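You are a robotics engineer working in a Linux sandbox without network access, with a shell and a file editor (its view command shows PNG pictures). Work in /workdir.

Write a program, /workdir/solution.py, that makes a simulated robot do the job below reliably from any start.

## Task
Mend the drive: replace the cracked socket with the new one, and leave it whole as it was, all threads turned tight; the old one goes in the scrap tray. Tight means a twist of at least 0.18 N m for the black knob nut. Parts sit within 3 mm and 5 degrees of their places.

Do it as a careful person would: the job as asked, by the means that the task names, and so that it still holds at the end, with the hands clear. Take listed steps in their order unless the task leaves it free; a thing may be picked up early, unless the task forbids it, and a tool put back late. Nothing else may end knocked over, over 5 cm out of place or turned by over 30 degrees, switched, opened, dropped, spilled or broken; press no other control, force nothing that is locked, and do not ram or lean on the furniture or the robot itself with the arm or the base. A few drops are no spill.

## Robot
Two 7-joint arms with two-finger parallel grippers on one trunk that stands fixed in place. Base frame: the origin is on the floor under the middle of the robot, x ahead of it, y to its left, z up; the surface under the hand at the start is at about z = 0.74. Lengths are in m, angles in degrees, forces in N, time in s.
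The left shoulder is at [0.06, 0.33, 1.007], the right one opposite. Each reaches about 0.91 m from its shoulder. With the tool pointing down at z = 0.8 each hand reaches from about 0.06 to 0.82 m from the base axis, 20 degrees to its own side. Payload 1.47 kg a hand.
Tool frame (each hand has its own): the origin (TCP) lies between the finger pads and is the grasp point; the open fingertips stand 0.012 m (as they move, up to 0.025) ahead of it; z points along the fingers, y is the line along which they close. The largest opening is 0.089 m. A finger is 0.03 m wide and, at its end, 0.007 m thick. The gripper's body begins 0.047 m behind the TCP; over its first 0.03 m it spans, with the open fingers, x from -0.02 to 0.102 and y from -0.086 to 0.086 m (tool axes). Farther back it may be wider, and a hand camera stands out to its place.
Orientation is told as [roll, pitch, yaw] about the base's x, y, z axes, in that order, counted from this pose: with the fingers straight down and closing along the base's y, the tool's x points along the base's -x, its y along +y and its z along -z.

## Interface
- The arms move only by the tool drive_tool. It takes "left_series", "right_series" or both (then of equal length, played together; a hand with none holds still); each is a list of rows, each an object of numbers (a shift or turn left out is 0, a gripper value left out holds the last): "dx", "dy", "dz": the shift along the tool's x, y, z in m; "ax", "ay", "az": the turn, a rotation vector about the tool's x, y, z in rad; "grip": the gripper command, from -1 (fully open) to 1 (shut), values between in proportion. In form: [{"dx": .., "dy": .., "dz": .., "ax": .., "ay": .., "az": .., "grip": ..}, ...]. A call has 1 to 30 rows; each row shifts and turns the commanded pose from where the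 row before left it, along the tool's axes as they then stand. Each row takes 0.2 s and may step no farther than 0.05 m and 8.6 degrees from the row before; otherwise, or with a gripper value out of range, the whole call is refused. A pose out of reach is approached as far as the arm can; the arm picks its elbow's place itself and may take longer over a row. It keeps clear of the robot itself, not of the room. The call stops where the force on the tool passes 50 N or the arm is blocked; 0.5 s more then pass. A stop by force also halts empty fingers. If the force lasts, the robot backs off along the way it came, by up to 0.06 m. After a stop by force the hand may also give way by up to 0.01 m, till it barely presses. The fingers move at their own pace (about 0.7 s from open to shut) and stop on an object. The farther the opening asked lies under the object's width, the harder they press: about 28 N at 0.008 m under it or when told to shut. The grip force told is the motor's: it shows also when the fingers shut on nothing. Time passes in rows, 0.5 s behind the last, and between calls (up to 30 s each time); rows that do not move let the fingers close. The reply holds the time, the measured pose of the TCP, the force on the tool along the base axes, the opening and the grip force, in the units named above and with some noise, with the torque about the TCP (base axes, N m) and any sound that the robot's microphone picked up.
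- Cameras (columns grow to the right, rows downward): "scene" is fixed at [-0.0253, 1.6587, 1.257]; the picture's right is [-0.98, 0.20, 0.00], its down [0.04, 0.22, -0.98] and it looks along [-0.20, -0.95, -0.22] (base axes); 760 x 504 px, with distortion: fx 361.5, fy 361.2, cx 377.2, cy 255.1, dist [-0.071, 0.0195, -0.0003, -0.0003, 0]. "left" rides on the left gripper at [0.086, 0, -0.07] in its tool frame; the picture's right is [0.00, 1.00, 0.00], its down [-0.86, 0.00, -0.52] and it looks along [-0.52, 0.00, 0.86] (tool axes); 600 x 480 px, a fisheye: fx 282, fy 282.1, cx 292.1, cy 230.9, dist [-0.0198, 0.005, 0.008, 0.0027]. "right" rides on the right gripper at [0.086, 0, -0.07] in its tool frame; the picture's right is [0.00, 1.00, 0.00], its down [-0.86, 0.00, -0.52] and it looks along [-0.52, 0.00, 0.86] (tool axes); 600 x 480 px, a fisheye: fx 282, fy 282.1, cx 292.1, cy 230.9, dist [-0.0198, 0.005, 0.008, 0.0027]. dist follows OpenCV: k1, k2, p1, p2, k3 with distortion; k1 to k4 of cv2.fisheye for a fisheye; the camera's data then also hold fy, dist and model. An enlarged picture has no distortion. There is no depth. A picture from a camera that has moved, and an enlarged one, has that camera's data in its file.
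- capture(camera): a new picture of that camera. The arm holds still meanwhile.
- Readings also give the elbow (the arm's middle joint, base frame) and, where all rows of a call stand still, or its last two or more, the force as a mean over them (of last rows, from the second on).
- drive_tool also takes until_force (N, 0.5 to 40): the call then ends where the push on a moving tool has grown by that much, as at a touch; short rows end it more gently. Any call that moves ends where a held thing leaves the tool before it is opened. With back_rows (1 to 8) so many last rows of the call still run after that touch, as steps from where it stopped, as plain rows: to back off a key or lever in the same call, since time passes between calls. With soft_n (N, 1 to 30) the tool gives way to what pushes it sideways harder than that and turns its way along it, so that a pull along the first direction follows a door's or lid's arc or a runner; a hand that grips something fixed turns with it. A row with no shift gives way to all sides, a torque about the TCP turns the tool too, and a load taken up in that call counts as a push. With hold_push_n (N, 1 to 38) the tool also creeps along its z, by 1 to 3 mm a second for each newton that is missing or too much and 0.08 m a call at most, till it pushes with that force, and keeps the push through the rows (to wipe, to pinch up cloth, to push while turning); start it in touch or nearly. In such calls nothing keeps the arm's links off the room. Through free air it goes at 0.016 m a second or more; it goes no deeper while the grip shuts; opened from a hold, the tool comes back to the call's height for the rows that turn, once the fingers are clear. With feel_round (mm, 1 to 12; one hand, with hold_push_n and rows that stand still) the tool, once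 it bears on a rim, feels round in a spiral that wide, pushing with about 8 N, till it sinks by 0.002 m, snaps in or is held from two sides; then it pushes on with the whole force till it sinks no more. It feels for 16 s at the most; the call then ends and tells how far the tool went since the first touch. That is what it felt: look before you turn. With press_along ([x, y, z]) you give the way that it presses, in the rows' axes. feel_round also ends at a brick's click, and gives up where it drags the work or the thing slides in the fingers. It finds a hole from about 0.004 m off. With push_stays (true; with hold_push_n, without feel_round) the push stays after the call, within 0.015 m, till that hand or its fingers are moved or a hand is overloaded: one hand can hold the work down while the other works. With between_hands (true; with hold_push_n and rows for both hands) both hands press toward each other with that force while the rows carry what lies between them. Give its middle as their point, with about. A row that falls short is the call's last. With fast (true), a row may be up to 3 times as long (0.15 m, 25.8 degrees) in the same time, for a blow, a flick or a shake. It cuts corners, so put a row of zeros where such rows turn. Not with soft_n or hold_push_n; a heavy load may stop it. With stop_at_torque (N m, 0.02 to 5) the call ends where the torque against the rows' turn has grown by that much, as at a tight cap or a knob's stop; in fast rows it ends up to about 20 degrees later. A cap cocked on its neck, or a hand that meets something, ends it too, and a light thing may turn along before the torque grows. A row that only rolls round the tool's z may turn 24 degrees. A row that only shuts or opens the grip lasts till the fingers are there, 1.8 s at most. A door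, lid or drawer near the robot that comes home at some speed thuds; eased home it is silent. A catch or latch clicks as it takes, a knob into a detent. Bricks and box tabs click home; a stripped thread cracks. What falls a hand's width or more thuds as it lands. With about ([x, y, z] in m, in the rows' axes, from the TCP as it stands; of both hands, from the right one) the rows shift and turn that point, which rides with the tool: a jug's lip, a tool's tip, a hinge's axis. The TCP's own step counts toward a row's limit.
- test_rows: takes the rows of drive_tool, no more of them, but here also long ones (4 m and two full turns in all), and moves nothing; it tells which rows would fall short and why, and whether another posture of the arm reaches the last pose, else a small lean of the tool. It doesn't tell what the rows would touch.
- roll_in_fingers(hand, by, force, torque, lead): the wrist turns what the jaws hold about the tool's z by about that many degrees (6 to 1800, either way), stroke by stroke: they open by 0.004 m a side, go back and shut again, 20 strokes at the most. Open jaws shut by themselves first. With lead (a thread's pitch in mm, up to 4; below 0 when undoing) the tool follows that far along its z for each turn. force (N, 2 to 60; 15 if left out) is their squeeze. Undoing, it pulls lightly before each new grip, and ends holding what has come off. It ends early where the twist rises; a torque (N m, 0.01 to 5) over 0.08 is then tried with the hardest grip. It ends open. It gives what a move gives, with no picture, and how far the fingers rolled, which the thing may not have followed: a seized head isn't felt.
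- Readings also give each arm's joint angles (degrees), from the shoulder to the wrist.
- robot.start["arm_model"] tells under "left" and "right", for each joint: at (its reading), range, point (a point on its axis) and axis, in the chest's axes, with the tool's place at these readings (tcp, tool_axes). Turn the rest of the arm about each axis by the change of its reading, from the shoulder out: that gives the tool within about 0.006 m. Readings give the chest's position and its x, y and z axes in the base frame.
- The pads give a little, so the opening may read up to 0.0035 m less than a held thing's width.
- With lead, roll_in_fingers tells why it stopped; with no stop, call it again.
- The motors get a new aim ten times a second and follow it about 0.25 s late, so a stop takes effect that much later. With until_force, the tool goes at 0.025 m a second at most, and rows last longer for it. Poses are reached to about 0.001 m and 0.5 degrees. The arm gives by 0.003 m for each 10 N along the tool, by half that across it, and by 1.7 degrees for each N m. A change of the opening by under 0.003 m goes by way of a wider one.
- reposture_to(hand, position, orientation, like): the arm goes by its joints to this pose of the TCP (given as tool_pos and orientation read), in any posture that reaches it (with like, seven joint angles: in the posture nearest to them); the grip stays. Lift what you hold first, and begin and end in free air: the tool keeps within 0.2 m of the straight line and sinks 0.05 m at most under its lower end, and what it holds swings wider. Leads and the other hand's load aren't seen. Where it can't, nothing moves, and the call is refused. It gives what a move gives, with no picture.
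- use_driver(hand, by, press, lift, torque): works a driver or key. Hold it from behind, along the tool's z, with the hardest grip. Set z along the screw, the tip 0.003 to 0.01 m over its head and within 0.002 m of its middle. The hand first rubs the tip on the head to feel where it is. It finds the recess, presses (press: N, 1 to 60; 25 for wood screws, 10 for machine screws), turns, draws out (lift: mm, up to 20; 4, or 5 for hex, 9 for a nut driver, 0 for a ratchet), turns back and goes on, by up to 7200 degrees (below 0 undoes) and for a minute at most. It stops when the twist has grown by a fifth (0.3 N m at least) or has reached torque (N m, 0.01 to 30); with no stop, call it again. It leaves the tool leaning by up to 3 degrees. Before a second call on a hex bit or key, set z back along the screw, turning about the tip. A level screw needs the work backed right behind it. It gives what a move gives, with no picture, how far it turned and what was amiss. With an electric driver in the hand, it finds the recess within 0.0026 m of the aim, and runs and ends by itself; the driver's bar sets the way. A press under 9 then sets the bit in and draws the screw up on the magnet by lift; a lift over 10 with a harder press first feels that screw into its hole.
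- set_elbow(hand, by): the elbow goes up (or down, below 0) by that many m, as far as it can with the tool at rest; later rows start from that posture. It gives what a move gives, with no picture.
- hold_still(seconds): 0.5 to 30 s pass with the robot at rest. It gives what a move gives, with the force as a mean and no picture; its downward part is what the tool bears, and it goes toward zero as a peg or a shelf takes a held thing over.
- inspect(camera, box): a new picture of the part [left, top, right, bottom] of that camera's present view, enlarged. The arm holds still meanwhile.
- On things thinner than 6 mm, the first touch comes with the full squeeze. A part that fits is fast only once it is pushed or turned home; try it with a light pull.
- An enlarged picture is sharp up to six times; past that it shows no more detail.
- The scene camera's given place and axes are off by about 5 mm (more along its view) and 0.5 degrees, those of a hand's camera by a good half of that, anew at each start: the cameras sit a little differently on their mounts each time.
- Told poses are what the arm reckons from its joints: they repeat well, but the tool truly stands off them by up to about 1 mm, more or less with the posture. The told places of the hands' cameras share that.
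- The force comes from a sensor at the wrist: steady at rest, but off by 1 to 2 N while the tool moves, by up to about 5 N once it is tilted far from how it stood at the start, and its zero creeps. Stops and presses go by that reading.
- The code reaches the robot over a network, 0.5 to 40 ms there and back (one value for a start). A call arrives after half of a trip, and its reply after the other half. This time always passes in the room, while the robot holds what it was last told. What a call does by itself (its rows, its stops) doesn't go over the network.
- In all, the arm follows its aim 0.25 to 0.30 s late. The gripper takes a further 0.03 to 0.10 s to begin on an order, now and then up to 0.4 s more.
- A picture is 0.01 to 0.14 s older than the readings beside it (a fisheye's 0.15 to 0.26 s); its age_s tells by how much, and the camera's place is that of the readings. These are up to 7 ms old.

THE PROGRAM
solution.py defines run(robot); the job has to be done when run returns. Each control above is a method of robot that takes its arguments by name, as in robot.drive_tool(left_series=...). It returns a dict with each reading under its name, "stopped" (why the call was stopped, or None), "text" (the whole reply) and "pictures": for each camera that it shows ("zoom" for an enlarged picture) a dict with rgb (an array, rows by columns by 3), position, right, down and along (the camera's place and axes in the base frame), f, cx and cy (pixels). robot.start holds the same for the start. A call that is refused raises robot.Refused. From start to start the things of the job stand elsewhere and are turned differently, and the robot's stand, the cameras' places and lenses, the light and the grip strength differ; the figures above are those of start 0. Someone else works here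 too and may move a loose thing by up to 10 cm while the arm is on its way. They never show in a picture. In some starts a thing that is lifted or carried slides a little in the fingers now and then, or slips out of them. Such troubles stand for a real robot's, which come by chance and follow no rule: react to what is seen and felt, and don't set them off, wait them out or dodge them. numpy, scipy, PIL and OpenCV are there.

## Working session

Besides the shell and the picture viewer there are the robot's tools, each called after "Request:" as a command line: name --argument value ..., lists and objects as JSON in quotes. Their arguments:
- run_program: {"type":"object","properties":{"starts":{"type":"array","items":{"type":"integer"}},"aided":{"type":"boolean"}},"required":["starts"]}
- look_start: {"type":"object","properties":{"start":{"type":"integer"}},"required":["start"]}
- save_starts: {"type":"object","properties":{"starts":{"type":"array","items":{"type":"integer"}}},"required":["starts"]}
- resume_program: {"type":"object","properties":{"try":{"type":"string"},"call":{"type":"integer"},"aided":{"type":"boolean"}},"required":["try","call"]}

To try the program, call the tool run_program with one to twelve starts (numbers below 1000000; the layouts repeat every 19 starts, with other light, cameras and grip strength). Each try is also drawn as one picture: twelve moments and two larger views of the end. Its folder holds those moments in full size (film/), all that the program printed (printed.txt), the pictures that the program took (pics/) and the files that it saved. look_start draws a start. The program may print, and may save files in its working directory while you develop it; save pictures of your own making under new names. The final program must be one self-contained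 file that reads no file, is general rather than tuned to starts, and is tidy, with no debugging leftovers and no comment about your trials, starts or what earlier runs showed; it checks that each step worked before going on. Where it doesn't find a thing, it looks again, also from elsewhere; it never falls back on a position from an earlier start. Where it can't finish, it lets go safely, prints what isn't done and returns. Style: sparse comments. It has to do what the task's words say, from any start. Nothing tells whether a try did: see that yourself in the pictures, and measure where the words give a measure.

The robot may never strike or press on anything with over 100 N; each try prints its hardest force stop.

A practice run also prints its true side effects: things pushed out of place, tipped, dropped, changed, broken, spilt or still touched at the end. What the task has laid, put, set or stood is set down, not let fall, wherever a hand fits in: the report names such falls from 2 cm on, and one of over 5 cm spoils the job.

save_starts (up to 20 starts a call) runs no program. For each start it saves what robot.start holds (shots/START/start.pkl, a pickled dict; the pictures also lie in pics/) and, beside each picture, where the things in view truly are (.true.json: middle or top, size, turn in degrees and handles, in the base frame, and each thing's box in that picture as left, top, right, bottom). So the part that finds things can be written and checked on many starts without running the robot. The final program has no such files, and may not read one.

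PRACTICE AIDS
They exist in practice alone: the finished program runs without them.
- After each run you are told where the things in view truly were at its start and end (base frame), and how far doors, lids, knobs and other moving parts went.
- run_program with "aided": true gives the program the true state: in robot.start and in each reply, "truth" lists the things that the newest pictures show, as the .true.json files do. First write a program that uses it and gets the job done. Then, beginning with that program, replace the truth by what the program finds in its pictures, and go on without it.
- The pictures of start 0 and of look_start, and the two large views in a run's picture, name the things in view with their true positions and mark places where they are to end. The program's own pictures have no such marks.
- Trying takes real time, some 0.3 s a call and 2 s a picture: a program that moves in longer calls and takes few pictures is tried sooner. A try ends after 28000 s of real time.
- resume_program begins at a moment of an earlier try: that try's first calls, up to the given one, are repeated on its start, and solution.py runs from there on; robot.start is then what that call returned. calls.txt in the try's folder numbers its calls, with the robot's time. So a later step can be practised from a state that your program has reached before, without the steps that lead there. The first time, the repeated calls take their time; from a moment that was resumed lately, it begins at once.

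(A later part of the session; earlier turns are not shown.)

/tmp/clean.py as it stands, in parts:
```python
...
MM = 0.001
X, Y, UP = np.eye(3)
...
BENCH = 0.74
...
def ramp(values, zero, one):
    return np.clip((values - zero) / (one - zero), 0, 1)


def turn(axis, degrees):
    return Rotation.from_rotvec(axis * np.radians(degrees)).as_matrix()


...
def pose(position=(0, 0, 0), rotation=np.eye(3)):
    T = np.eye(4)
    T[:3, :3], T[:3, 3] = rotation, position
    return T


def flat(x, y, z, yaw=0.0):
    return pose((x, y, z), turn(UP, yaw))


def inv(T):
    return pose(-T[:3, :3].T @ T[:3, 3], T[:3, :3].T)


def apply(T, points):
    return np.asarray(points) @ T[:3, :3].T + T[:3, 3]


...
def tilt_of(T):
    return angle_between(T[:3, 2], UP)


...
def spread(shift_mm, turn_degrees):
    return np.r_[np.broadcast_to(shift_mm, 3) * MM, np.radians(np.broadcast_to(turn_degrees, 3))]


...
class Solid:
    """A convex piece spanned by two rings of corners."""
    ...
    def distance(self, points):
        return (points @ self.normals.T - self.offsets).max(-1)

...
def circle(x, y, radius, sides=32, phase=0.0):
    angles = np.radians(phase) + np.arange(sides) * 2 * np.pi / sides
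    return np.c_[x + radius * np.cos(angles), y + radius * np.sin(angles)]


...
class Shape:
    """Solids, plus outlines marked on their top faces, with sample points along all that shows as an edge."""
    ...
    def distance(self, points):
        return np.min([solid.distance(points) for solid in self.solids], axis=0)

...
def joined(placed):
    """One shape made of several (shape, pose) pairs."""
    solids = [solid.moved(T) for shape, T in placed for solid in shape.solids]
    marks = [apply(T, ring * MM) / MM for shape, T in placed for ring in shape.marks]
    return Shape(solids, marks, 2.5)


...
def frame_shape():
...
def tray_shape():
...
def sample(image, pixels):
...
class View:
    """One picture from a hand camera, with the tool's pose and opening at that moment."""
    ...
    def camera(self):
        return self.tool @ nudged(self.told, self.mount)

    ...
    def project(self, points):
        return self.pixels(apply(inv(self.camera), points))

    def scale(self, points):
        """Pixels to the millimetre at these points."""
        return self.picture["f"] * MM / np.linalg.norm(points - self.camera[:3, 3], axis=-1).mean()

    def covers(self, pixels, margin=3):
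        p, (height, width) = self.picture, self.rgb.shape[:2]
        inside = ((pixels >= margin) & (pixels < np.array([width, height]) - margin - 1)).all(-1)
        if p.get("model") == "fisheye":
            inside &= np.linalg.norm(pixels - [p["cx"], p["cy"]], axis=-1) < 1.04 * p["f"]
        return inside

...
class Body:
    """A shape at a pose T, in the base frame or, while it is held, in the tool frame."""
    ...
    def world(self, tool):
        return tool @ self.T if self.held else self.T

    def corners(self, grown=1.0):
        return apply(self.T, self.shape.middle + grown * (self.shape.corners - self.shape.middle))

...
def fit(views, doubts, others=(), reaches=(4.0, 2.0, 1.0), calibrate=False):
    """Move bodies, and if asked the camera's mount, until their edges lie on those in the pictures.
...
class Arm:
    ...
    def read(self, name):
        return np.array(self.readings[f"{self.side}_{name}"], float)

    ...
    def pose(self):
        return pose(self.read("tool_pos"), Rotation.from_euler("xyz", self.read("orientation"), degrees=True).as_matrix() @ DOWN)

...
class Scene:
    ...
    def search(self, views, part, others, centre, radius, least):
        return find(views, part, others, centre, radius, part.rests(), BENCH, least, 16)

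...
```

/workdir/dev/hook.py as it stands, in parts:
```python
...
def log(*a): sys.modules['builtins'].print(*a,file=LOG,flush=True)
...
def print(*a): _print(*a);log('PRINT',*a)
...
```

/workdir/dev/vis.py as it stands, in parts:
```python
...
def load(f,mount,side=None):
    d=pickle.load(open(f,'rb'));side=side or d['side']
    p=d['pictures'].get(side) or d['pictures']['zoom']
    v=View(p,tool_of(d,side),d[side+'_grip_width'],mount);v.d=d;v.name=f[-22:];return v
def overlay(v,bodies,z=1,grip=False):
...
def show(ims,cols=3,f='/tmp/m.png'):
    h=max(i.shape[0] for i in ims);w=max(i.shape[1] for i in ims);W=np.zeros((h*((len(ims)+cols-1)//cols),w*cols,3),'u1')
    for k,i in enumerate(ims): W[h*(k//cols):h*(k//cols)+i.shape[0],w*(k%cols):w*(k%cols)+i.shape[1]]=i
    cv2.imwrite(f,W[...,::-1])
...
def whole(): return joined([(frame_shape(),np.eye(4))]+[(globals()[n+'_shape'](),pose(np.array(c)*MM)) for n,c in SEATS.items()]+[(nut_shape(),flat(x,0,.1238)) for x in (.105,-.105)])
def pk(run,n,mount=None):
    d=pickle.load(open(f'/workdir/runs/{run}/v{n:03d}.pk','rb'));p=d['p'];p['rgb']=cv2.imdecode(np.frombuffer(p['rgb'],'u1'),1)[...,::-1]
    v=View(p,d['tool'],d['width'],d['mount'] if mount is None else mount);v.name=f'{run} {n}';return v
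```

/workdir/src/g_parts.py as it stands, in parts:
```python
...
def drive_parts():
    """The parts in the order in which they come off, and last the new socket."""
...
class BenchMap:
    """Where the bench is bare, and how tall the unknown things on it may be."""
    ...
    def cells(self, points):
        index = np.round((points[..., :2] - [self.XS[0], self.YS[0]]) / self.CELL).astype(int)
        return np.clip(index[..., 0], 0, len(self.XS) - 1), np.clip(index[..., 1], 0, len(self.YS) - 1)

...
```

```bash
cd /workdir && for f in $(grep -l "left the tool" runs/*/log.txt); do n=$(grep -n "left the tool" $f | cut -d: -f1); for k in $n; do echo "$f:$k $(head -$k $f | grep '^> \(pick\|carry\|park\|install\|scrap\)' | tail -1 | cut -c1-50)"; sed -n "$((k-3)),$((k+1))p" $f | grep '^   c' | sed -E 's/ +/ /g; s/ [oFMq]\[[^]]*\]//g' | cut -c1-170; done; done; ls runs | sed 's/_.*//' | uniq -c | tr '\n' ' '
```

```text
runs/007_start0/log.txt:26 
runs/014_start10/log.txt:134 > park left guard (real 319)
 c105 drive l t259 n1 p[573.6 191.4 892.9] w36.7 
 c106 drive l t260 n6 {'until_force': 15} p[573.9 190.7 915.1] w36.7 
 c107 drive l t265 n14 p[593.1 505.1 807.4] w0.0 stopped in row 14 (left hand): the held thing left the tool heard: thud
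runs/014_start10/log.txt:135 > park left guard (real 319)
 c106 drive l t260 n6 {'until_force': 15} p[573.9 190.7 915.1] w36.7 
 c107 drive l t265 n14 p[593.1 505.1 807.4] w0.0 stopped in row 14 (left hand): the held thing left the tool heard: thud
runs/014_start10/log.txt:160 > park left guard (real 337)
 c122 drive l t284 n6 {'until_force': 15} p[594.4 505.2 808.3] w0.0 stopped in row 1 (left hand): the held thing left the tool 
runs/014_start10/log.txt:161 > park left guard (real 337)
 c122 drive l t284 n6 {'until_force': 15} p[594.4 505.2 808.3] w0.0 stopped in row 1 (left hand): the held thing left the tool 
 c123 drive l t289 n22 p[ 280.3 489.6 1097.7] w0.0 
runs/014_start11/log.txt:95 > pick left knob nut 2 lean 22 (real 186)
 c75 drive l t191 n14 p[705.7 0.2 905.2] w38.0 
 c76 drive l t195 n16 p[696.9 -11.7 906.8] w28.9 
 c77 drive l t198 n14 p[706. 0.5 907.6] w37.6 
 c78 drive l t202 n16 p[698.9 -10.1 913.2] w0.0 stopped in row 16 (left hand): the held thing left the tool 
runs/014_start11/log.txt:96 > pick left knob nut 2 lean 22 (real 186)
 c76 drive l t195 n16 p[696.9 -11.7 906.8] w28.9 
 c77 drive l t198 n14 p[706. 0.5 907.6] w37.6 
 c78 drive l t202 n16 p[698.9 -10.1 913.2] w0.0 stopped in row 16 (left hand): the held thing left the tool 
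runs/014_start11/log.txt:510 > install left knob nut 2 (real 890)
 c384 drive l t804 n14 p[699.8 -8.8 907.3] w38.0 
 c385 drive l t807 n13 {'stop_at_torque': 0.1} p[705.6 -1.1 911.7] w0.0 
 c386 drive l t812 n14 p[699.5 -8.6 906.7] w38.0 
 c387 drive l t815 n13 {'stop_at_torque': 0.1} p[703.9 -1.6 911.4] w0.0 stopped in row 13 (left hand): the held thing left the tool 
runs/014_start11/log.txt:511 > install left knob nut 2 (real 890)
 c385 drive l t807 n13 {'stop_at_torque': 0.1} p[705.6 -1.1 911.7] w0.0 
 c386 drive l t812 n14 p[699.5 -8.6 906.7] w38.0 
 c387 drive l t815 n13 {'stop_at_torque': 0.1} p[703.9 -1.6 911.4] w0.0 stopped in row 13 (left hand): the held thing left the tool 
runs/014_start2/log.txt:509 > install left knob nut 2 (real 763)
 c372 drive l t713 n1 p[616.1 53. 907.8] w29.7 
 c373 drive l t714 n1 p[616.4 53.3 907.9] w29.7 
 c374 drive l t715 n1 p[616.5 54.5 912.9] w9.7 
 c375 drive l t716 n1 p[618.6 56.6 912.3] w0.0 stopped in row 1 (left hand): the held thing left the tool 
runs/014_start2/log.txt:510 > install left knob nut 2 (real 763)
 c373 drive l t714 n1 p[616.4 53.3 907.9] w29.7 
 c374 drive l t715 n1 p[616.5 54.5 912.9] w9.7 
 c375 drive l t716 n1 p[618.6 56.6 912.3] w0.0 stopped in row 1 (left hand): the held thing left the tool 
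runs/014_start3/log.txt:234 > park left cracked socket  (real 418)
 c179 drive l t366 n1 p[519.8 107.9 843.5] w67.3 
 c180 drive l t368 n5 {'until_force': 15} p[519.4 108.1 859.6] w67.3 
 c181 drive l t371 n16 p[489.1 -51.3 847.3] w0.0 stopped in row 16 (left hand): the held thing left the tool heard: thud
runs/014_start3/log.txt:235 > park left cracked socket  (real 418)
 c180 drive l t368 n5 {'until_force': 15} p[519.4 108.1 859.6] w67.3 
 c181 drive l t371 n16 p[489.1 -51.3 847.3] w0.0 stopped in row 16 (left hand): the held thing left the tool heard: thud
runs/014_start5/log.txt:299 > install left new socket (real 557)
 c228 drive l t449 n1 p[ 472.6 -224. 766.7] w67.1 
 c229 drive l t450 n5 {'until_force': 15} p[ 472.2 -223.9 782.4] w67.1 
 c230 drive l t455 n20 p[566.8 -36.1 952.2] w0.0 stopped in row 19 (left hand): the held thing left the tool heard: thud
runs/014_start5/log.txt:300 > install left new socket (real 557)
 c229 drive l t450 n5 {'until_force': 15} p[ 472.2 -223.9 782.4] w67.1 
 c230 drive l t455 n20 p[566.8 -36.1 952.2] w0.0 stopped in row 19 (left hand): the held thing left the tool heard: thud
runs/017_start26/log.txt:226 > pick left guard lean 0 w37 (real 454)
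 c211 drive l t380 n6 {'until_force': 15} p[575.4 173.5 914.6] w37.1 
 c213 drive l t383 n12 p[546.6 278.6 924.6] w0.0 stopped in row 9 (left hand): the held thing left the tool 
      1 002       1 003       1 004       1 005       1 006       1 007       1 008       1 009       1 010       1 011       2 012       1 013      12 014       1 015       2 016      12 017       6 018 
```

```bash
cd /workdir && cat > dev/sheet.py <<'E'
exec(open('/workdir/dev/vis.py').read())
# sheet.py k start:first ... : view k of each drop sample
ims=[]
for a in sys.argv[2:]:
    s,f=a.split(':');im=overlay(pk('017_start'+s,int(f)+int(sys.argv[1])),[])
    ims.append(cv2.resize(im,None,fx=330/im.shape[0],fy=330/im.shape[0],interpolation=cv2.INTER_AREA))
show(ims,4)
E
python3 dev/sheet.py 4 20:62 23:62 29:62 25:8 31:8 21:26 22:53 24:53 20:35 24:35 28:35 29:44
```

```text
(no output)
```

View /tmp/m.png

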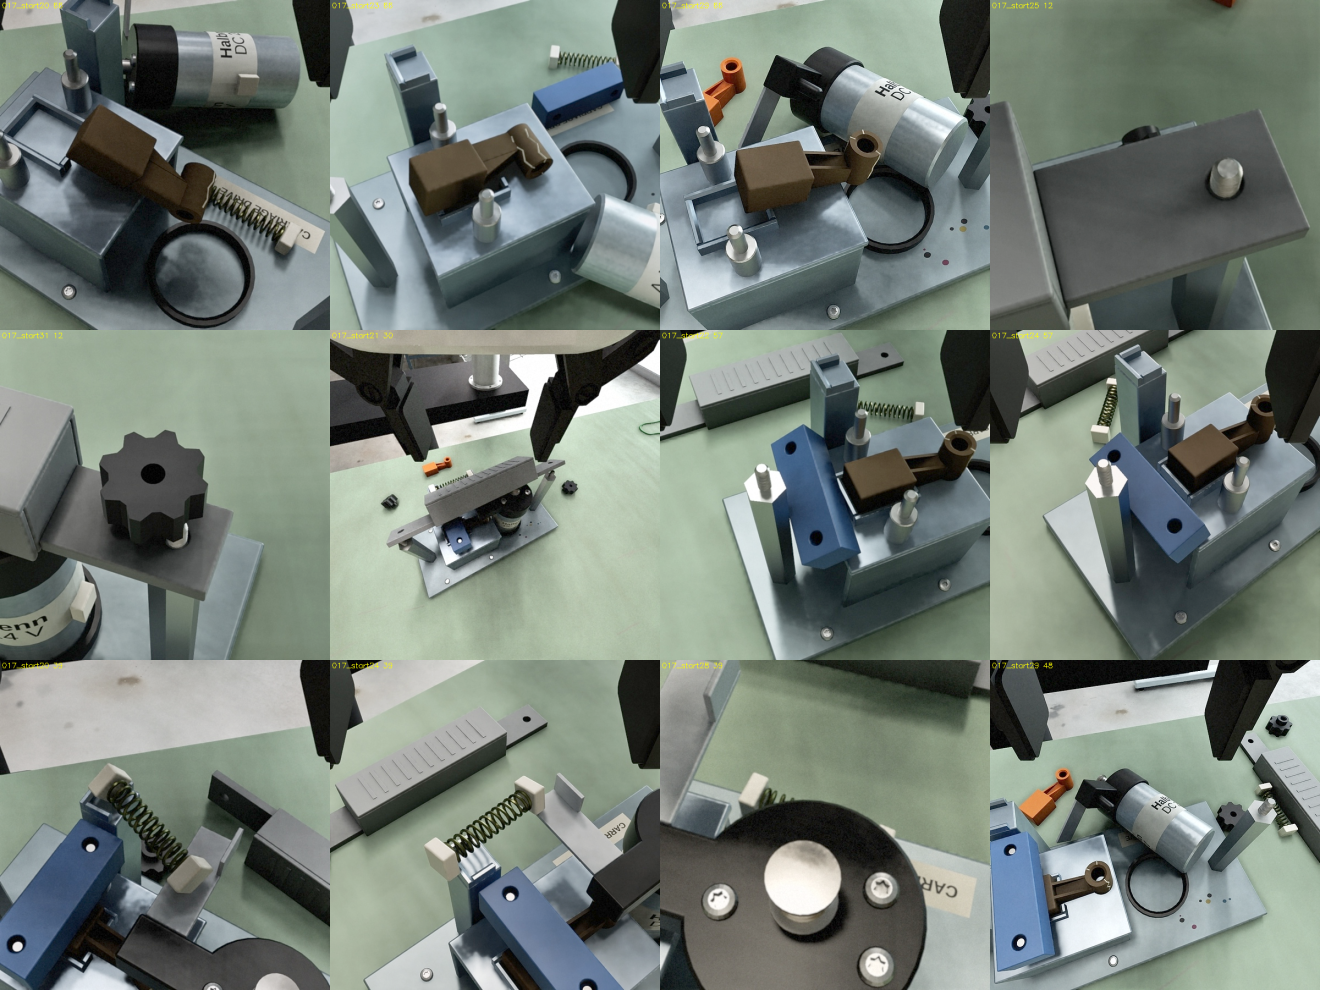

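```bash
cd /workdir && cat > dev/c1.py <<'E'
exec(open('/workdir/dev/vis.py').read())
import re
exec(open('/workdir/src/g_parts.py').read())
P={p.name:p for p in drive_parts()}
def hues(v):
    red, green, blue = np.log(cv2.GaussianBlur(v.rgb, (0, 0), 1.0) + 4).transpose(2, 0, 1)
    h=np.dstack([green - (red + blue) / 2, red - blue, (red + green + blue) / 3])
    plain = h[(np.abs(h[..., 1]) < 0.4) & (h[..., 2] > 3.8)]
    return h,np.median(plain[plain[:, 0] > np.percentile(plain[:, 0], 93) - 0.07], 0)
def mask(v,shape,T):
    m=np.zeros(v.rgb.shape[:2],'u1')
    for s in shape.solids:
        if s.drawn: cv2.fillConvexPoly(m,cv2.convexHull(v.project(apply(T,s.corners)).astype('i4')),1)
    return cv2.erode(m,np.ones((7,7)))>0
from collections import defaultdict
S=defaultdict(list)
for run in sorted(glob.glob('runs/018*')+glob.glob('runs/014*')[:0]):
    run=run[5:];B=[];D=None
    for l in open(f'runs/{run}/log.txt'):
        m=re.match(r'  fit \[(\d+)\] (.*)',l)
        if not m: continue
        n=int(m[1]);bs=re.findall(r'([a-z ]+) m([\d.]+) \[([^\]]*)\] y([-\d.]+) t([\d.]+)',m[2])
        if len(bs)==1 and m[2].count('|')==1 and bs[0][0].strip() in P and float(bs[0][1])>.6:
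            name=bs[0][0].strip();T=flat(*np.array(bs[0][2].split(),float)/1e3,float(bs[0][3]));v=pk(run,n)
            h,b=hues(v);B.append(b)
            k=mask(v,P[name].shape,T)&~mask(v,Shape([Solid(s.low/MM,s.high/MM) for s in v.hand.solids[2:]]),v.tool)
            x=(h-b)[k];S[name.replace('first ','').replace('second ','')].append(x[np.random.permutation(len(x))[:1500]])
    B=np.array(B);print(run,len(B),np.percentile(B,[5,50,95],axis=0).T.round(2).tolist())
    v=pk(run,2);h,b=hues(v);D=re.search(r'fit \[1, 2, 3, 4\] dull m[\d.]+ \[([^\]]*)\] y([-\d.]+)',open(f'runs/{run}/log.txt').read())
    T=flat(*np.array(D[1].split(),float)/1e3,float(D[2]))
    for n in (1,2,3,4):
        v=pk(run,n);h,b=hues(v);k=mask(v,frame_shape(),T)
        for p in list(P.values())[:7]: k&=~(cv2.dilate(mask(v,p.shape,T@p.seat).astype('u1'),np.ones((11,11)))>0)
        S['frame'].append((h-b)[k])
import matplotlib;matplotlib.use('Agg');import matplotlib.pyplot as plt
f,ax=plt.subplots(4,4,figsize=(14,11));ax=ax.ravel()
for i,(n,x) in enumerate(S.items()):
    x=np.vstack(x);x=x[np.random.permutation(len(x))[:4000]];print(n,np.percentile(x,[10,50,90],axis=0).T.round(2).tolist())
    ax[2*i].plot(x[:,1],x[:,0],',');ax[2*i].set_xlim(-1.5,1.8);ax[2*i].set_ylim(-.5,.2);ax[2*i].set_title(n+' greener/warmer');ax[2*i].grid()
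    ax[2*i+1].plot(x[:,1],x[:,2],',');ax[2*i+1].set_xlim(-1.5,1.8);ax[2*i+1].set_ylim(-3,1);ax[2*i+1].set_title('brighter/warmer');ax[2*i+1].grid()
plt.tight_layout();plt.savefig('/tmp/m.png',dpi=90)
E
python3 dev/c1.py
```

```text
018_start100 29 [[0.12, 0.16, 0.19], [-0.08, -0.07, -0.04], [4.35, 4.81, 5.07]]
018_start101 29 [[0.12, 0.15, 0.17], [0.11, 0.15, 0.17], [4.34, 4.69, 5.13]]
018_start102 30 [[0.15, 0.19, 0.21], [-0.05, -0.02, 0.02], [4.26, 4.69, 5.05]]
018_start103 29 [[0.13, 0.16, 0.17], [0.06, 0.07, 0.09], [4.38, 4.79, 5.1]]
018_start104 30 [[0.16, 0.19, 0.23], [-0.08, -0.05, -0.02], [4.01, 4.57, 4.89]]
018_start106 29 [[0.18, 0.21, 0.22], [0.02, 0.04, 0.07], [4.22, 4.5, 4.92]]Traceback (most recent call last):
  File "/workdir/dev/c1.py", line 35, in <module>
    import matplotlib;matplotlib.use('Agg');import matplotlib.pyplot as plt
    ^^^^^^^^^^^^^^^^^
ModuleNotFoundError: No module named 'matplotlib'
```

```bash
cd /workdir && python3 - <<'E'
s=open('dev/c1.py').read()
s=s[:s.index('import matplotlib')]+'''
pickle.dump(dict(S),open('/tmp/col.pk','wb'))
ims=[]
for n,x in S.items():
    x=np.vstack(x);x=x[np.random.permutation(len(x))[:6000]];print(n,np.percentile(x,[10,50,90],axis=0).T.round(2).tolist())
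    for k,(lo,hi) in ((0,(-.5,.2)),(2,(-3,1))):
        im=np.full((220,330,3),255,'u1')
        for w in np.arange(-1.5,1.8,.5): im[:,int((w+1.5)*100)]=200 if abs(w)>.01 else 100
        for g in (np.arange(-.4,.2,.1) if k==0 else np.arange(-2.5,1,.5)): im[int((hi-g)/(hi-lo)*220)]=200 if abs(g)>.01 else 100
        im[np.clip(((hi-x[:,k])/(hi-lo)*220).astype(int),0,219),np.clip(((x[:,1]+1.5)*100).astype(int),0,329)]=(0,0,200)
        im[:,0]=0;im[0]=0;cv2.putText(im,n+(' green' if k==0 else ' bright'),(3,14),0,.45,(200,0,0));ims.append(im)
show(ims,4)
'''
open('dev/c1.py','w').write(s)
E
python3 dev/c1.py | tail -8
```

```text
knob nut [[-0.21, -0.16, 0.01], [-0.15, -0.05, 0.07], [-2.96, -2.11, -0.58]]
guard [[-0.16, -0.13, -0.11], [-0.11, -0.05, -0.02], [-1.0, -0.29, 0.04]]
spring pack [[-0.15, -0.08, 0.11], [0.06, 0.13, 0.38], [-1.82, -0.01, 0.67]]
motor [[-0.17, -0.14, 0.01], [-0.11, -0.03, 0.08], [-2.6, -1.0, 0.35]]
keeper [[-0.22, -0.18, -0.06], [-1.17, -0.84, -0.61], [-1.77, -0.57, -0.13]]
cracked socket [[-0.13, -0.06, 0.02], [0.01, 0.64, 0.94], [-2.94, -2.13, -0.81]]
new socket [[-0.57, -0.22, -0.01], [1.21, 1.84, 2.26], [-2.03, -1.02, -0.17]]
frame [[-0.14, -0.11, -0.03], [-0.41, -0.21, -0.09], [-1.74, -0.62, 0.07]]
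```

View /tmp/m.png

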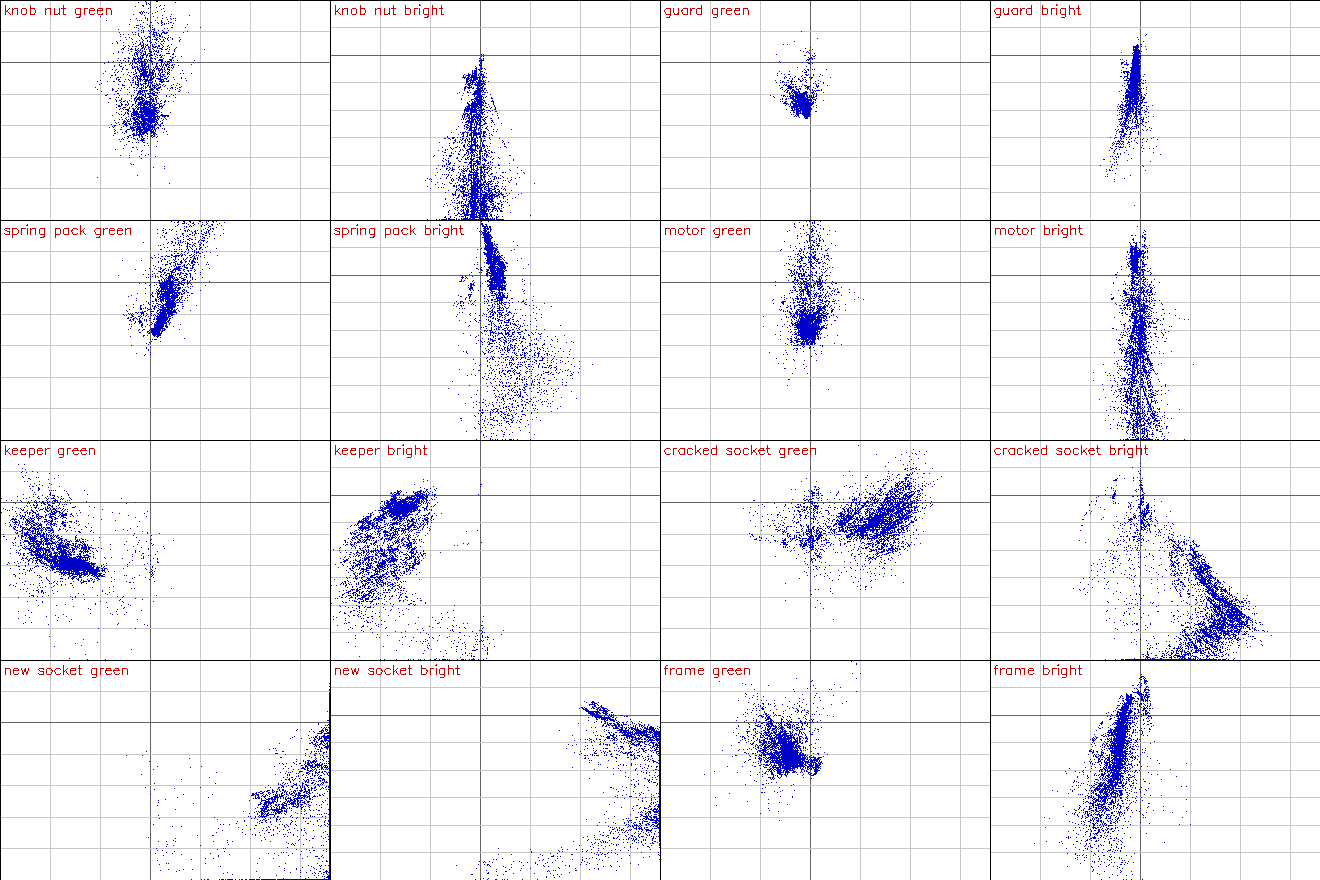

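```bash
cd /workdir && cp -r src old/src_v2 && cat > dev/seek.py <<'E'
def entry(self, eye, points):
    """Where the rays from the eye enter this solid: 1 at the points themselves, inf if they miss it."""
    rays, towards = points - eye, self.centre - eye
    near = np.flatnonzero((rays @ towards) ** 2 > (rays ** 2).sum(1) * (towards @ towards - self.radius ** 2))
    rate = rays[near] @ self.normals.T
    reach = (self.offsets - 0.15 * MM - self.normals @ eye) / np.where(np.abs(rate) < 1e-12, 1e-12, rate)
    enter = np.where(rate <= -1e-12, reach, 0).max(1, initial=0)
    result = np.full(len(points), np.inf)
    result[near] = np.where(enter < np.where(rate > -1e-12, reach, np.inf).min(1), enter, np.inf)
    return result
Solid.entry=entry
def filling(self):
    points = np.random.default_rng(0).uniform(self.corners.min(0), self.corners.max(0), (2000, 3))
    return points[self.distance(points) < 0][:40]
Shape.filling=cached_property(filling);Shape.filling.__set_name__(Shape,'filling')

def tints(self):
    red, green, blue = np.log(cv2.GaussianBlur(self.rgb, (0, 0), 1.0) + 4).transpose(2, 0, 1)
    hues = np.dstack([green - (red + blue) / 2, red - blue, (red + green + blue) / 3])
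    plain = hues[(np.abs(hues[..., 1]) < 0.4) & (hues[..., 2] > 3.8)]
    bench = np.median(plain[plain[:, 0] > np.percentile(plain[:, 0], 93) - 0.07], 0)
    greener, warmer, brighter = (hues - bench).transpose(2, 0, 1).astype(np.float32)
    off = np.hypot(np.maximum(-greener / 0.09, greener / 0.2), warmer / 0.3)
    other = np.maximum(ramp(off, 0.75, 1.15), ramp(brighter, -1.0, -1.4))
    reddish = ramp(greener, -0.22, -0.32) * ramp(warmer, 0.2, 0.4)
    orange = ramp(warmer, 0.6, 0.9) * ramp(greener, -0.4, -0.3)
    grey = other * ramp(warmer, -0.22, -0.12) * ramp(warmer, 0.3, 0.15)
    return {"other": other, "red": reddish, "orange": orange, "dull": other * (1 - np.maximum(reddish, orange)),
            "grey": grey, "dark": np.maximum(0.5 * grey, ramp(brighter, -0.8, -1.4) * ramp(np.abs(warmer), 0.4, 0.25)), "blue": ramp(warmer, -0.45, -0.65),
            "brown": ramp(warmer, 0.1, 0.3) * ramp(warmer, 1.3, 1.1) * (1 - reddish),
            "cream": np.maximum(other * ramp(warmer, -0.03, 0.05), ramp(warmer, 0.1, 0.2)) * ramp(warmer, 1.0, 0.7)}
View.tints=cached_property(tints);View.tints.__set_name__(View,'tints')
TINT={'first':'dark','second':'dark','guard':'grey','spring':'cream','motor':'dull','keeper':'blue','cracked':'brown','new':'orange'}

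class Evidence:
    """A view laid out on a level plane: where it speaks for a thing of some tint, and how its edges run."""

    def __init__(self, view, tint, others, centre, radius, bench):
        self.eye, self.centre = view.camera[:3, 3], centre
        self.cell = max(radius / 220, MM / view.scale(centre))
        self.half = int(radius / self.cell)
        steps = np.arange(-self.half, self.half + 1) * self.cell
        plane = centre + np.dstack([*np.meshgrid(steps, steps), np.zeros((len(steps),) * 2)])
        pixels, points = view.project(plane), plane.reshape(-1, 3)
        nearest = np.full(len(points), (self.eye[2] - BENCH) / (self.eye[2] - centre[2]))
        labels = 1 - bench.bare[bench.cells(self.eye + (points - self.eye) * nearest[:, None])].astype(int)
        for shape, T in [(view.hand, view.tool)] + [(body.shape, body.world(view.tool)) for body in others]:
            eye, local = apply(inv(T), self.eye), apply(inv(T), points)
            for solid in shape.solids:
                reach = solid.entry(eye, local)
                labels[reach < nearest], nearest = labels.max() + 1, np.minimum(nearest, reach)
        tinted, shown = sample(view.tints[tint], pixels).ravel(), view.covers(pixels).ravel()
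        usual = np.clip(np.bincount(labels, tinted * shown) / (np.bincount(labels, shown) + 1e-6), 0.1, 0.8)[labels]
        odds = tinted * np.log(0.8 / usual) + (1 - tinted) * np.log(0.2 / (1 - usual))
        self.cover = np.where(shown, self.eye[2] + (centre[2] - self.eye[2]) * nearest, 9).reshape(len(steps), -1).astype(np.float32)
        tone = sample(cv2.GaussianBlur(view.tone, (0, 0), max(0.3, 0.4 * self.cell / MM * view.scale(centre))), pixels)
        self.maps = np.dstack([odds.reshape(len(steps), -1), grain_of(tone)]).astype(np.float32) * (self.cover < self.eye[2] - 0.08)[..., None]
        self.blurred = lru_cache(None)(self.blurred)

    def blurred(self, blur):
        sigma = max(0.6, blur / self.cell)
        maps = cv2.GaussianBlur(self.maps, (0, 0), sigma) * np.float32([1, sigma ** 0.5, sigma ** 0.5])
        return np.dstack([maps, self.cover])

    def read(self, rays, blur):
        """Odds and grain at the ends of these rays from the eye; nothing where they are hidden."""
        spots = rays[..., :2] * (np.float32((self.centre[2] - self.eye[2]) / self.cell) / np.minimum(rays[..., 2:], -0.01))
        values = sample(self.blurred(blur), spots + np.float32((self.eye - self.centre)[:2] / self.cell + self.half))
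        return values[..., :3] * (rays[..., 2:] + np.float32(self.eye[2] + 1.5 * blur) > values[..., 3:])

    def scores(self, shape, turns, middles, blur, count):
        some = np.linspace(0, len(shape.points) - 1, count).astype(int)
        turns, middles = np.float32(turns), np.float32(middles - self.eye)[:, None]
        def turned(vectors):
            return (turns.reshape(-1, 3) @ np.float32(vectors).T).reshape(len(turns), 3, -1).transpose(0, 2, 1)
        filled = self.read(turned(shape.filling - shape.middle) + middles, blur)[..., 0].mean(1)
        eyes = -(middles @ turns)[:, 0]
        first, second = (eyes @ n[some].T > ((shape.points - shape.middle) * n)[some].sum(1) for n in (shape.first, shape.second))
        rays, tangents = turned(shape.points[some] - shape.middle) + middles, turned(shape.tangents[some])
        x, y = (tangents[..., k] - rays[..., k] * tangents[..., 2] / np.minimum(rays[..., 2], -0.01) for k in (0, 1))
        values = self.read(rays, blur)
        agreement = (values[..., 1] * (x * x - y * y) + values[..., 2] * 2 * x * y) / np.maximum(x * x + y * y, 0.7)
        shown = np.where(shape.crease[some], first | second, first != second)
        return filled + EDGE * (agreement * shown).sum(1) / (shown.sum(1) + 0.1 * count)
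EDGE=3.0
def grain_of(tone):
    dx, dy = (cv2.Sobel(tone, cv2.CV_32F, 1 - k, k) / 8 for k in (0, 1))
    xx, yy, xy = (dx * dx).sum(2), (dy * dy).sum(2), (dx * dy).sum(2)
    return np.dstack([yy - xx, -2 * xy]) / (xx + yy + 60)[..., None]

CUBE = Rotation.create_group("O").as_matrix()
def seek(views, body, others, centre, radius, bench, drive):
    shape, random = body.shape, np.random.default_rng(0)
    evidence = [Evidence(view, body.tint, others, centre, 1.3 * radius + 1.5 * shape.radius + 0.02, bench) for view in views]
    coarse = max(0.002, shape.radius / 12)
    # seeds
    spots = centre + random.uniform(-radius, radius, (60000, 3))
    high = (np.abs(apply(inv(drive.T), spots)[:, :2]) < [0.15, 0.09]).all(1)
    spots[:, 2] = BENCH + random.uniform(0.005, np.where(high, 0.16, min(0.06, shape.radius)))
    odds = sum(e.read(np.float32(spots - e.eye), 2 * coarse)[:, 0] for e in evidence) - (abs(spots[:, 2] - centre[2]) > max(radius, 0.2 * (radius > .1))) * 99
    seeds = []
    for _ in range(40):
        seeds.append(spots[odds.argmax()])
        odds[np.linalg.norm(spots - seeds[-1], axis=1) < 2.5 * coarse] = -np.inf
    rests = body.rests()
    turns = np.array([turn(UP, yaw) @ rest for rest in rests for yaw in range(0, 360, 15)] + list(Rotation.random(120, 0).as_matrix()))
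    turns, middles = np.tile(turns, (len(seeds), 1, 1)), np.repeat(seeds, len(turns), 0)
    hull = shape.corners[ConvexHull(shape.corners).vertices] - shape.middle
    levers = np.sqrt((hull ** 2).sum(1).mean() - (hull ** 2).mean(0))

    def rate(turns, middles, blur, count):
        middles[:, 2] = np.maximum(middles[:, 2], BENCH - 0.002 - (turns[:, 2] @ hull.T).min(1))
        return sum(e.scores(shape, turns, middles, blur, count) for e in evidence) / len(evidence)

    scores = rate(turns, middles, coarse, 60)
    for blur, keep in zip(np.geomspace(coarse, 0.6 * MM, 6), (160, 100, 60, 40, 24, 12)):
        best = np.argsort(-scores)[:keep]
        turns, middles = turns[best], middles[best]
        for step in (2, 1.5, 1, 0.7, 0.5):
            brood = 1600 // keep
            kicks = random.normal(0, step * blur, (keep, brood, 6)) * (random.random((keep, brood, 6)) < 0.5)
            kicks[:, 0] = 0
            turns = turns.repeat(brood, 0) @ Rotation.from_rotvec((kicks[..., 3:] / levers).reshape(-1, 3)).as_matrix()
            middles = middles.repeat(brood, 0) + kicks[..., :3].reshape(-1, 3)
            scores = rate(turns, middles, blur, 120)
            best = scores.reshape(keep, brood).argmax(1) + brood * np.arange(keep)
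            turns, middles, scores = turns[best], middles[best], scores[best]
    order = np.argsort(-scores)
    return [(scores[k], pose(middles[k] - turns[k] @ shape.middle, turns[k])) for k in order], evidence
E
cat > dev/t11.py <<'E'
exec(open('/workdir/dev/vis.py').read())
exec(open('/workdir/src/g_parts.py').read())
exec(open('/workdir/dev/seek.py').read())
def scene(run,d,known):
    parts=drive_parts();frame=frame_shape()
    for p,(n,T,fixed,lost,off) in zip(parts,d['parts']):
        p.T,p.fixed,p.lost,p.offset=T,fixed,lost,off;p.tint=TINT[n.split()[0]]
        if n in known and n!=d['name']: p.T,p.lost=known[n],False
    drive=Body(joined([(frame,np.eye(4))]+[(p.shape,p.seat@p.offset) for p in parts if p.fixed]),d['drive'])
    part=[p for p in parts if p.name==d['name']][0]
    return part,drive,[drive,Body(tray_shape(),d['tray'],'red',2)]+[p for p in parts if not p.fixed and not p.lost and p is not part]
def benchmap(run,d):
    f=f'/tmp/bench_{run}.pk'
    if not os.path.exists(f):
        part,drive,others=scene(run,d,{});drive.shape=whole()
        pickle.dump(BenchMap([pk(run,n,pk(run,5).mount) for n in (1,2,3,4)],others),open(f,'wb'))
    return pickle.load(open(f,'rb'))
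def err(part,T,t): return 1e3*np.linalg.norm(apply(T,part.shape.middle)-t['centre']),tilt_of(T)-t['tilt']
if __name__=='__main__':
  ims=[]
  for s in sys.argv[1:]:
    run='017_start'+s;known={};bench=None
    for f in sorted(glob.glob(f'/workdir/runs/{run}/drop*.pk')):
        d=pickle.load(open(f,'rb'));bench=bench or benchmap(run,d);t=d['truth']
        if t['centre'][2]<.73: continue
        part,drive,others=scene(run,d,known);t0=time.time()
        V=[pk(run,d['first']+k) for k in range(6)]
        c=apply(d['T'],part.shape.middle);c[2]=BENCH+.03
        R,E=seek(V[:3],part,others,c,.22,bench,drive);t1=time.time()
        e=[err(part,T,t) for _,T in R]
        c=np.array(t['centre'])+[.004,-.003,.003]
        R2,E2=seek(V[3:],part,others,c,.025,bench,drive);part.T=R2[0][1]
        fit(V[3:],{part:spread(3,5)},others,(2.5,1.5,1));e2=err(part,part.T,t)
        if e2[0]<6: known[part.name]=part.T
        print(s,d['first'],'%-15s'%part.name,'foot%4.0f tilt%4d'%(1e3*(t['foot_top_z'][0]-BENCH),t['tilt']),'| wide s%.2f e%5.1f %4.0f (best %.0f) %s| zoom s%.2f m%.2f e%5.1f %4.0f %s| %.0fs %.0fs'%(R[0][0],*e[0],min(x[0] for x in e),'  ' if e[0][0]<20 else 'XX',R2[0][0],part.match,*e2,'  ' if e2[0]<4 and abs(e2[1])<6 else 'XX',t1-t0,time.time()-t1),flush=True)
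E
export OMP_NUM_THREADS=1; (timeout 560 python3 dev/t11.py 20 22 > /tmp/a.txt 2>&1 & timeout 560 python3 dev/t11.py 23 25 > /tmp/b.txt 2>&1; wait); cat /tmp/a.txt /tmp/b.txt
```

```text
20 8 first knob nut  foot   0 tilt   0 | wide s1.53 e  4.6   95 (best 4)   | zoom s1.79 m0.64 e  9.3  180 XX| 2s 2s
20 17 second knob nut foot 123 tilt   0 | wide s1.17 e  8.6  177 (best 2)   | zoom s1.51 m0.62 e  9.4  179 XX| 2s 2s
20 26 guard           foot   0 tilt  90 | wide s2.89 e  1.5    1 (best 1)   | zoom s2.88 m0.77 e  0.5   -0   | 2s 2s
20 35 spring pack     foot 117 tilt  56 | wide s0.81 e283.3   37 (best 283) XX| zoom s1.64 m0.68 e  1.7   90 XX| 2s 2s
20 44 motor           foot -28 tilt  81 | wide s2.10 e 30.4   30 (best 12) XX| zoom s1.26 m0.53 e  2.1    1   | 2s 2s
20 53 keeper          foot   0 tilt  90 | wide s2.87 e  1.2   -1 (best 1)   | zoom s3.53 m0.86 e  1.9    0   | 2s 2s
20 62 cracked socket  foot  59 tilt  90 | wide s1.98 e  1.4   -3 (best 1)   | zoom s2.15 m0.70 e  1.8    1   | 2s 2s
20 71 new socket      foot   0 tilt  90 | wide s2.81 e  1.1   -1 (best 0)   | zoom s2.29 m0.74 e  1.6   -1   | 2s 2s
22 8 first knob nut  foot  -6 tilt  90 | wide s2.38 e  2.4  -11 (best 2)   | zoom s2.38 m0.44 e  1.5   -2   | 2s 2s
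22 17 second knob nut foot   0 tilt   0 | wide s1.33 e  5.2   83 (best 4)   | zoom s1.47 m0.10 e  4.5   74 XX| 2s 2s
22 26 guard           foot   0 tilt   0 | wide s2.99 e  1.4    1 (best 1)   | zoom s3.08 m0.82 e  1.6    1   | 2s 2s
22 35 spring pack     foot   0 tilt  90 | wide s1.74 e 60.5   84 (best 60) XX| zoom s1.95 m0.51 e  1.2  -89 XX| 2s 2s
22 53 keeper          foot  69 tilt  35 | wide s2.69 e  1.9   -5 (best 1)   | zoom s2.24 m0.58 e  2.0    0   | 2s 2s
23 8 first knob nut  foot   0 tilt   0 | wide s1.85 e  5.5   92 (best 5)   | zoom s1.41 m0.66 e  1.6    2   | 2s 2s
23 17 second knob nut foot   0 tilt   0 | wide s1.87 e  5.6  104 (best 4)   | zoom s1.63 m0.66 e  1.8    0   | 2s 2s
23 26 guard           foot   0 tilt  62 | wide s2.70 e  7.1   28 (best 2)   | zoom s2.62 m0.69 e  0.6   -1   | 2s 2s
23 35 spring pack     foot 117 tilt   6 | wide s1.44 e142.9  166 (best 143) XX| zoom s1.71 m0.54 e  1.6  167 XX| 2s 2s
23 44 motor           foot -19 tilt  97 | wide s1.71 e 59.4   -8 (best 55) XX| zoom s1.34 m0.13 e 24.8   -1 XX| 2s 2s
23 53 keeper          foot  12 tilt  90 | wide s2.94 e  1.1   -1 (best 0)   | zoom s3.05 m0.79 e  1.8    1   | 2s 2s
23 62 cracked socket  foot  74 tilt  91 | wide s1.30 e  0.5    0 (best 1)   | zoom s1.61 m0.63 e  0.7   -1   | 2s 2s
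23 71 new socket      foot  76 tilt   0 | wide s1.97 e  1.2    4 (best 1)   | zoom s2.03 m0.51 e  1.3    2   | 2s 2s
25 8 first knob nut  foot   9 tilt  90 | wide s0.99 e 10.1   10 (best 3)   | zoom s1.12 m0.64 e  2.2   -1   | 2s 2s
25 17 second knob nut foot 123 tilt   0 | wide s1.22 e  1.3   11 (best 1)   | zoom s1.34 m0.56 e  2.6    1   | 2s 2s
25 26 guard           foot   0 tilt   0 | wide s2.85 e  0.7    1 (best 0)   | zoom s3.00 m0.73 e  0.7    0   | 2s 2s
25 35 spring pack     foot   0 tilt   0 | wide s1.73 e 56.8   21 (best 56) XX| zoom s2.09 m0.49 e  2.4    1   | 2s 2s
25 44 motor           foot -52 tilt  90 | wide s1.89 e173.5    6 (best 163) XX| zoom s1.12 m0.18 e 49.2    1 XX| 2s 2s
25 53 keeper          foot   0 tilt  82 | wide s2.55 e  1.7    9 (best 2)   | zoom s2.55 m0.65 e  1.8   16 XX| 2s 2s
25 62 cracked socket  foot  73 tilt  91 | wide s1.24 e  2.1  -14 (best 2)   | zoom s1.56 m0.66 e  1.3   -1   | 2s 2s
25 71 new socket      foot  12 tilt  91 | wide s2.52 e  1.8   -1 (best 2)   | zoom s2.68 m0.60 e  1.9   -2   | 2s 2s
```

```bash
cd /workdir && cat > dev/t12.py <<'E'
__name__='x';exec(open('/workdir/dev/t11.py').read())
ims=[]
for a in sys.argv[1:]:
    s,f,z=a.split(':');run='017_start'+s;d=pickle.load(open(f'runs/{run}/drop{int(f):03d}.pk','rb'));bench=benchmap(run,d);t=d['truth']
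    kn=pickle.load(open(f'/tmp/known{s}.pk','rb')) if os.path.exists(f'/tmp/known{s}.pk') else {}
    order=[p[0] for p in d['parts']];kn={n:T for n,T in kn.items() if order.index(n)<order.index(d['name'])}
    part,drive,others=scene(run,d,kn);V=[pk(run,d['first']+k+3*int(z)) for k in range(3)]
    c=apply(d['T'],part.shape.middle);c[2]=BENCH+.03
    if int(z): c=np.array(t['centre'])
    R,E=seek(V,part,others,c,.025 if int(z) else .22,bench,drive);part.T=R[0][1]
    for v,e in list(zip(V,E))[1:]:
        im=overlay(v,[part]);ims.append(cv2.resize(im,(330,330),interpolation=cv2.INTER_AREA))
        m=np.clip(np.dstack([e.maps[...,0]*60+128,np.linalg.norm(e.maps[...,1:],axis=2)*100+60,e.maps[...,0]*60+128]),0,255).astype('u1')
        for P,col in ((np.array(t['centre']),(0,255,255)),(apply(part.T,part.shape.middle),(255,0,0))):
            r=P-e.eye;q=(r[:2]*(e.centre[2]-e.eye[2])/r[2]+(e.eye-e.centre)[:2])/e.cell+e.half;cv2.circle(m,tuple(q.astype(int).tolist()),12,col,1)
        ims.append(cv2.resize(m[::-1],(330,330),interpolation=cv2.INTER_AREA))
show(ims,4)
E
python3 dev/t12.py 22:35:0 20:35:0 23:44:0 23:44:1
```

```text
(no output)
```

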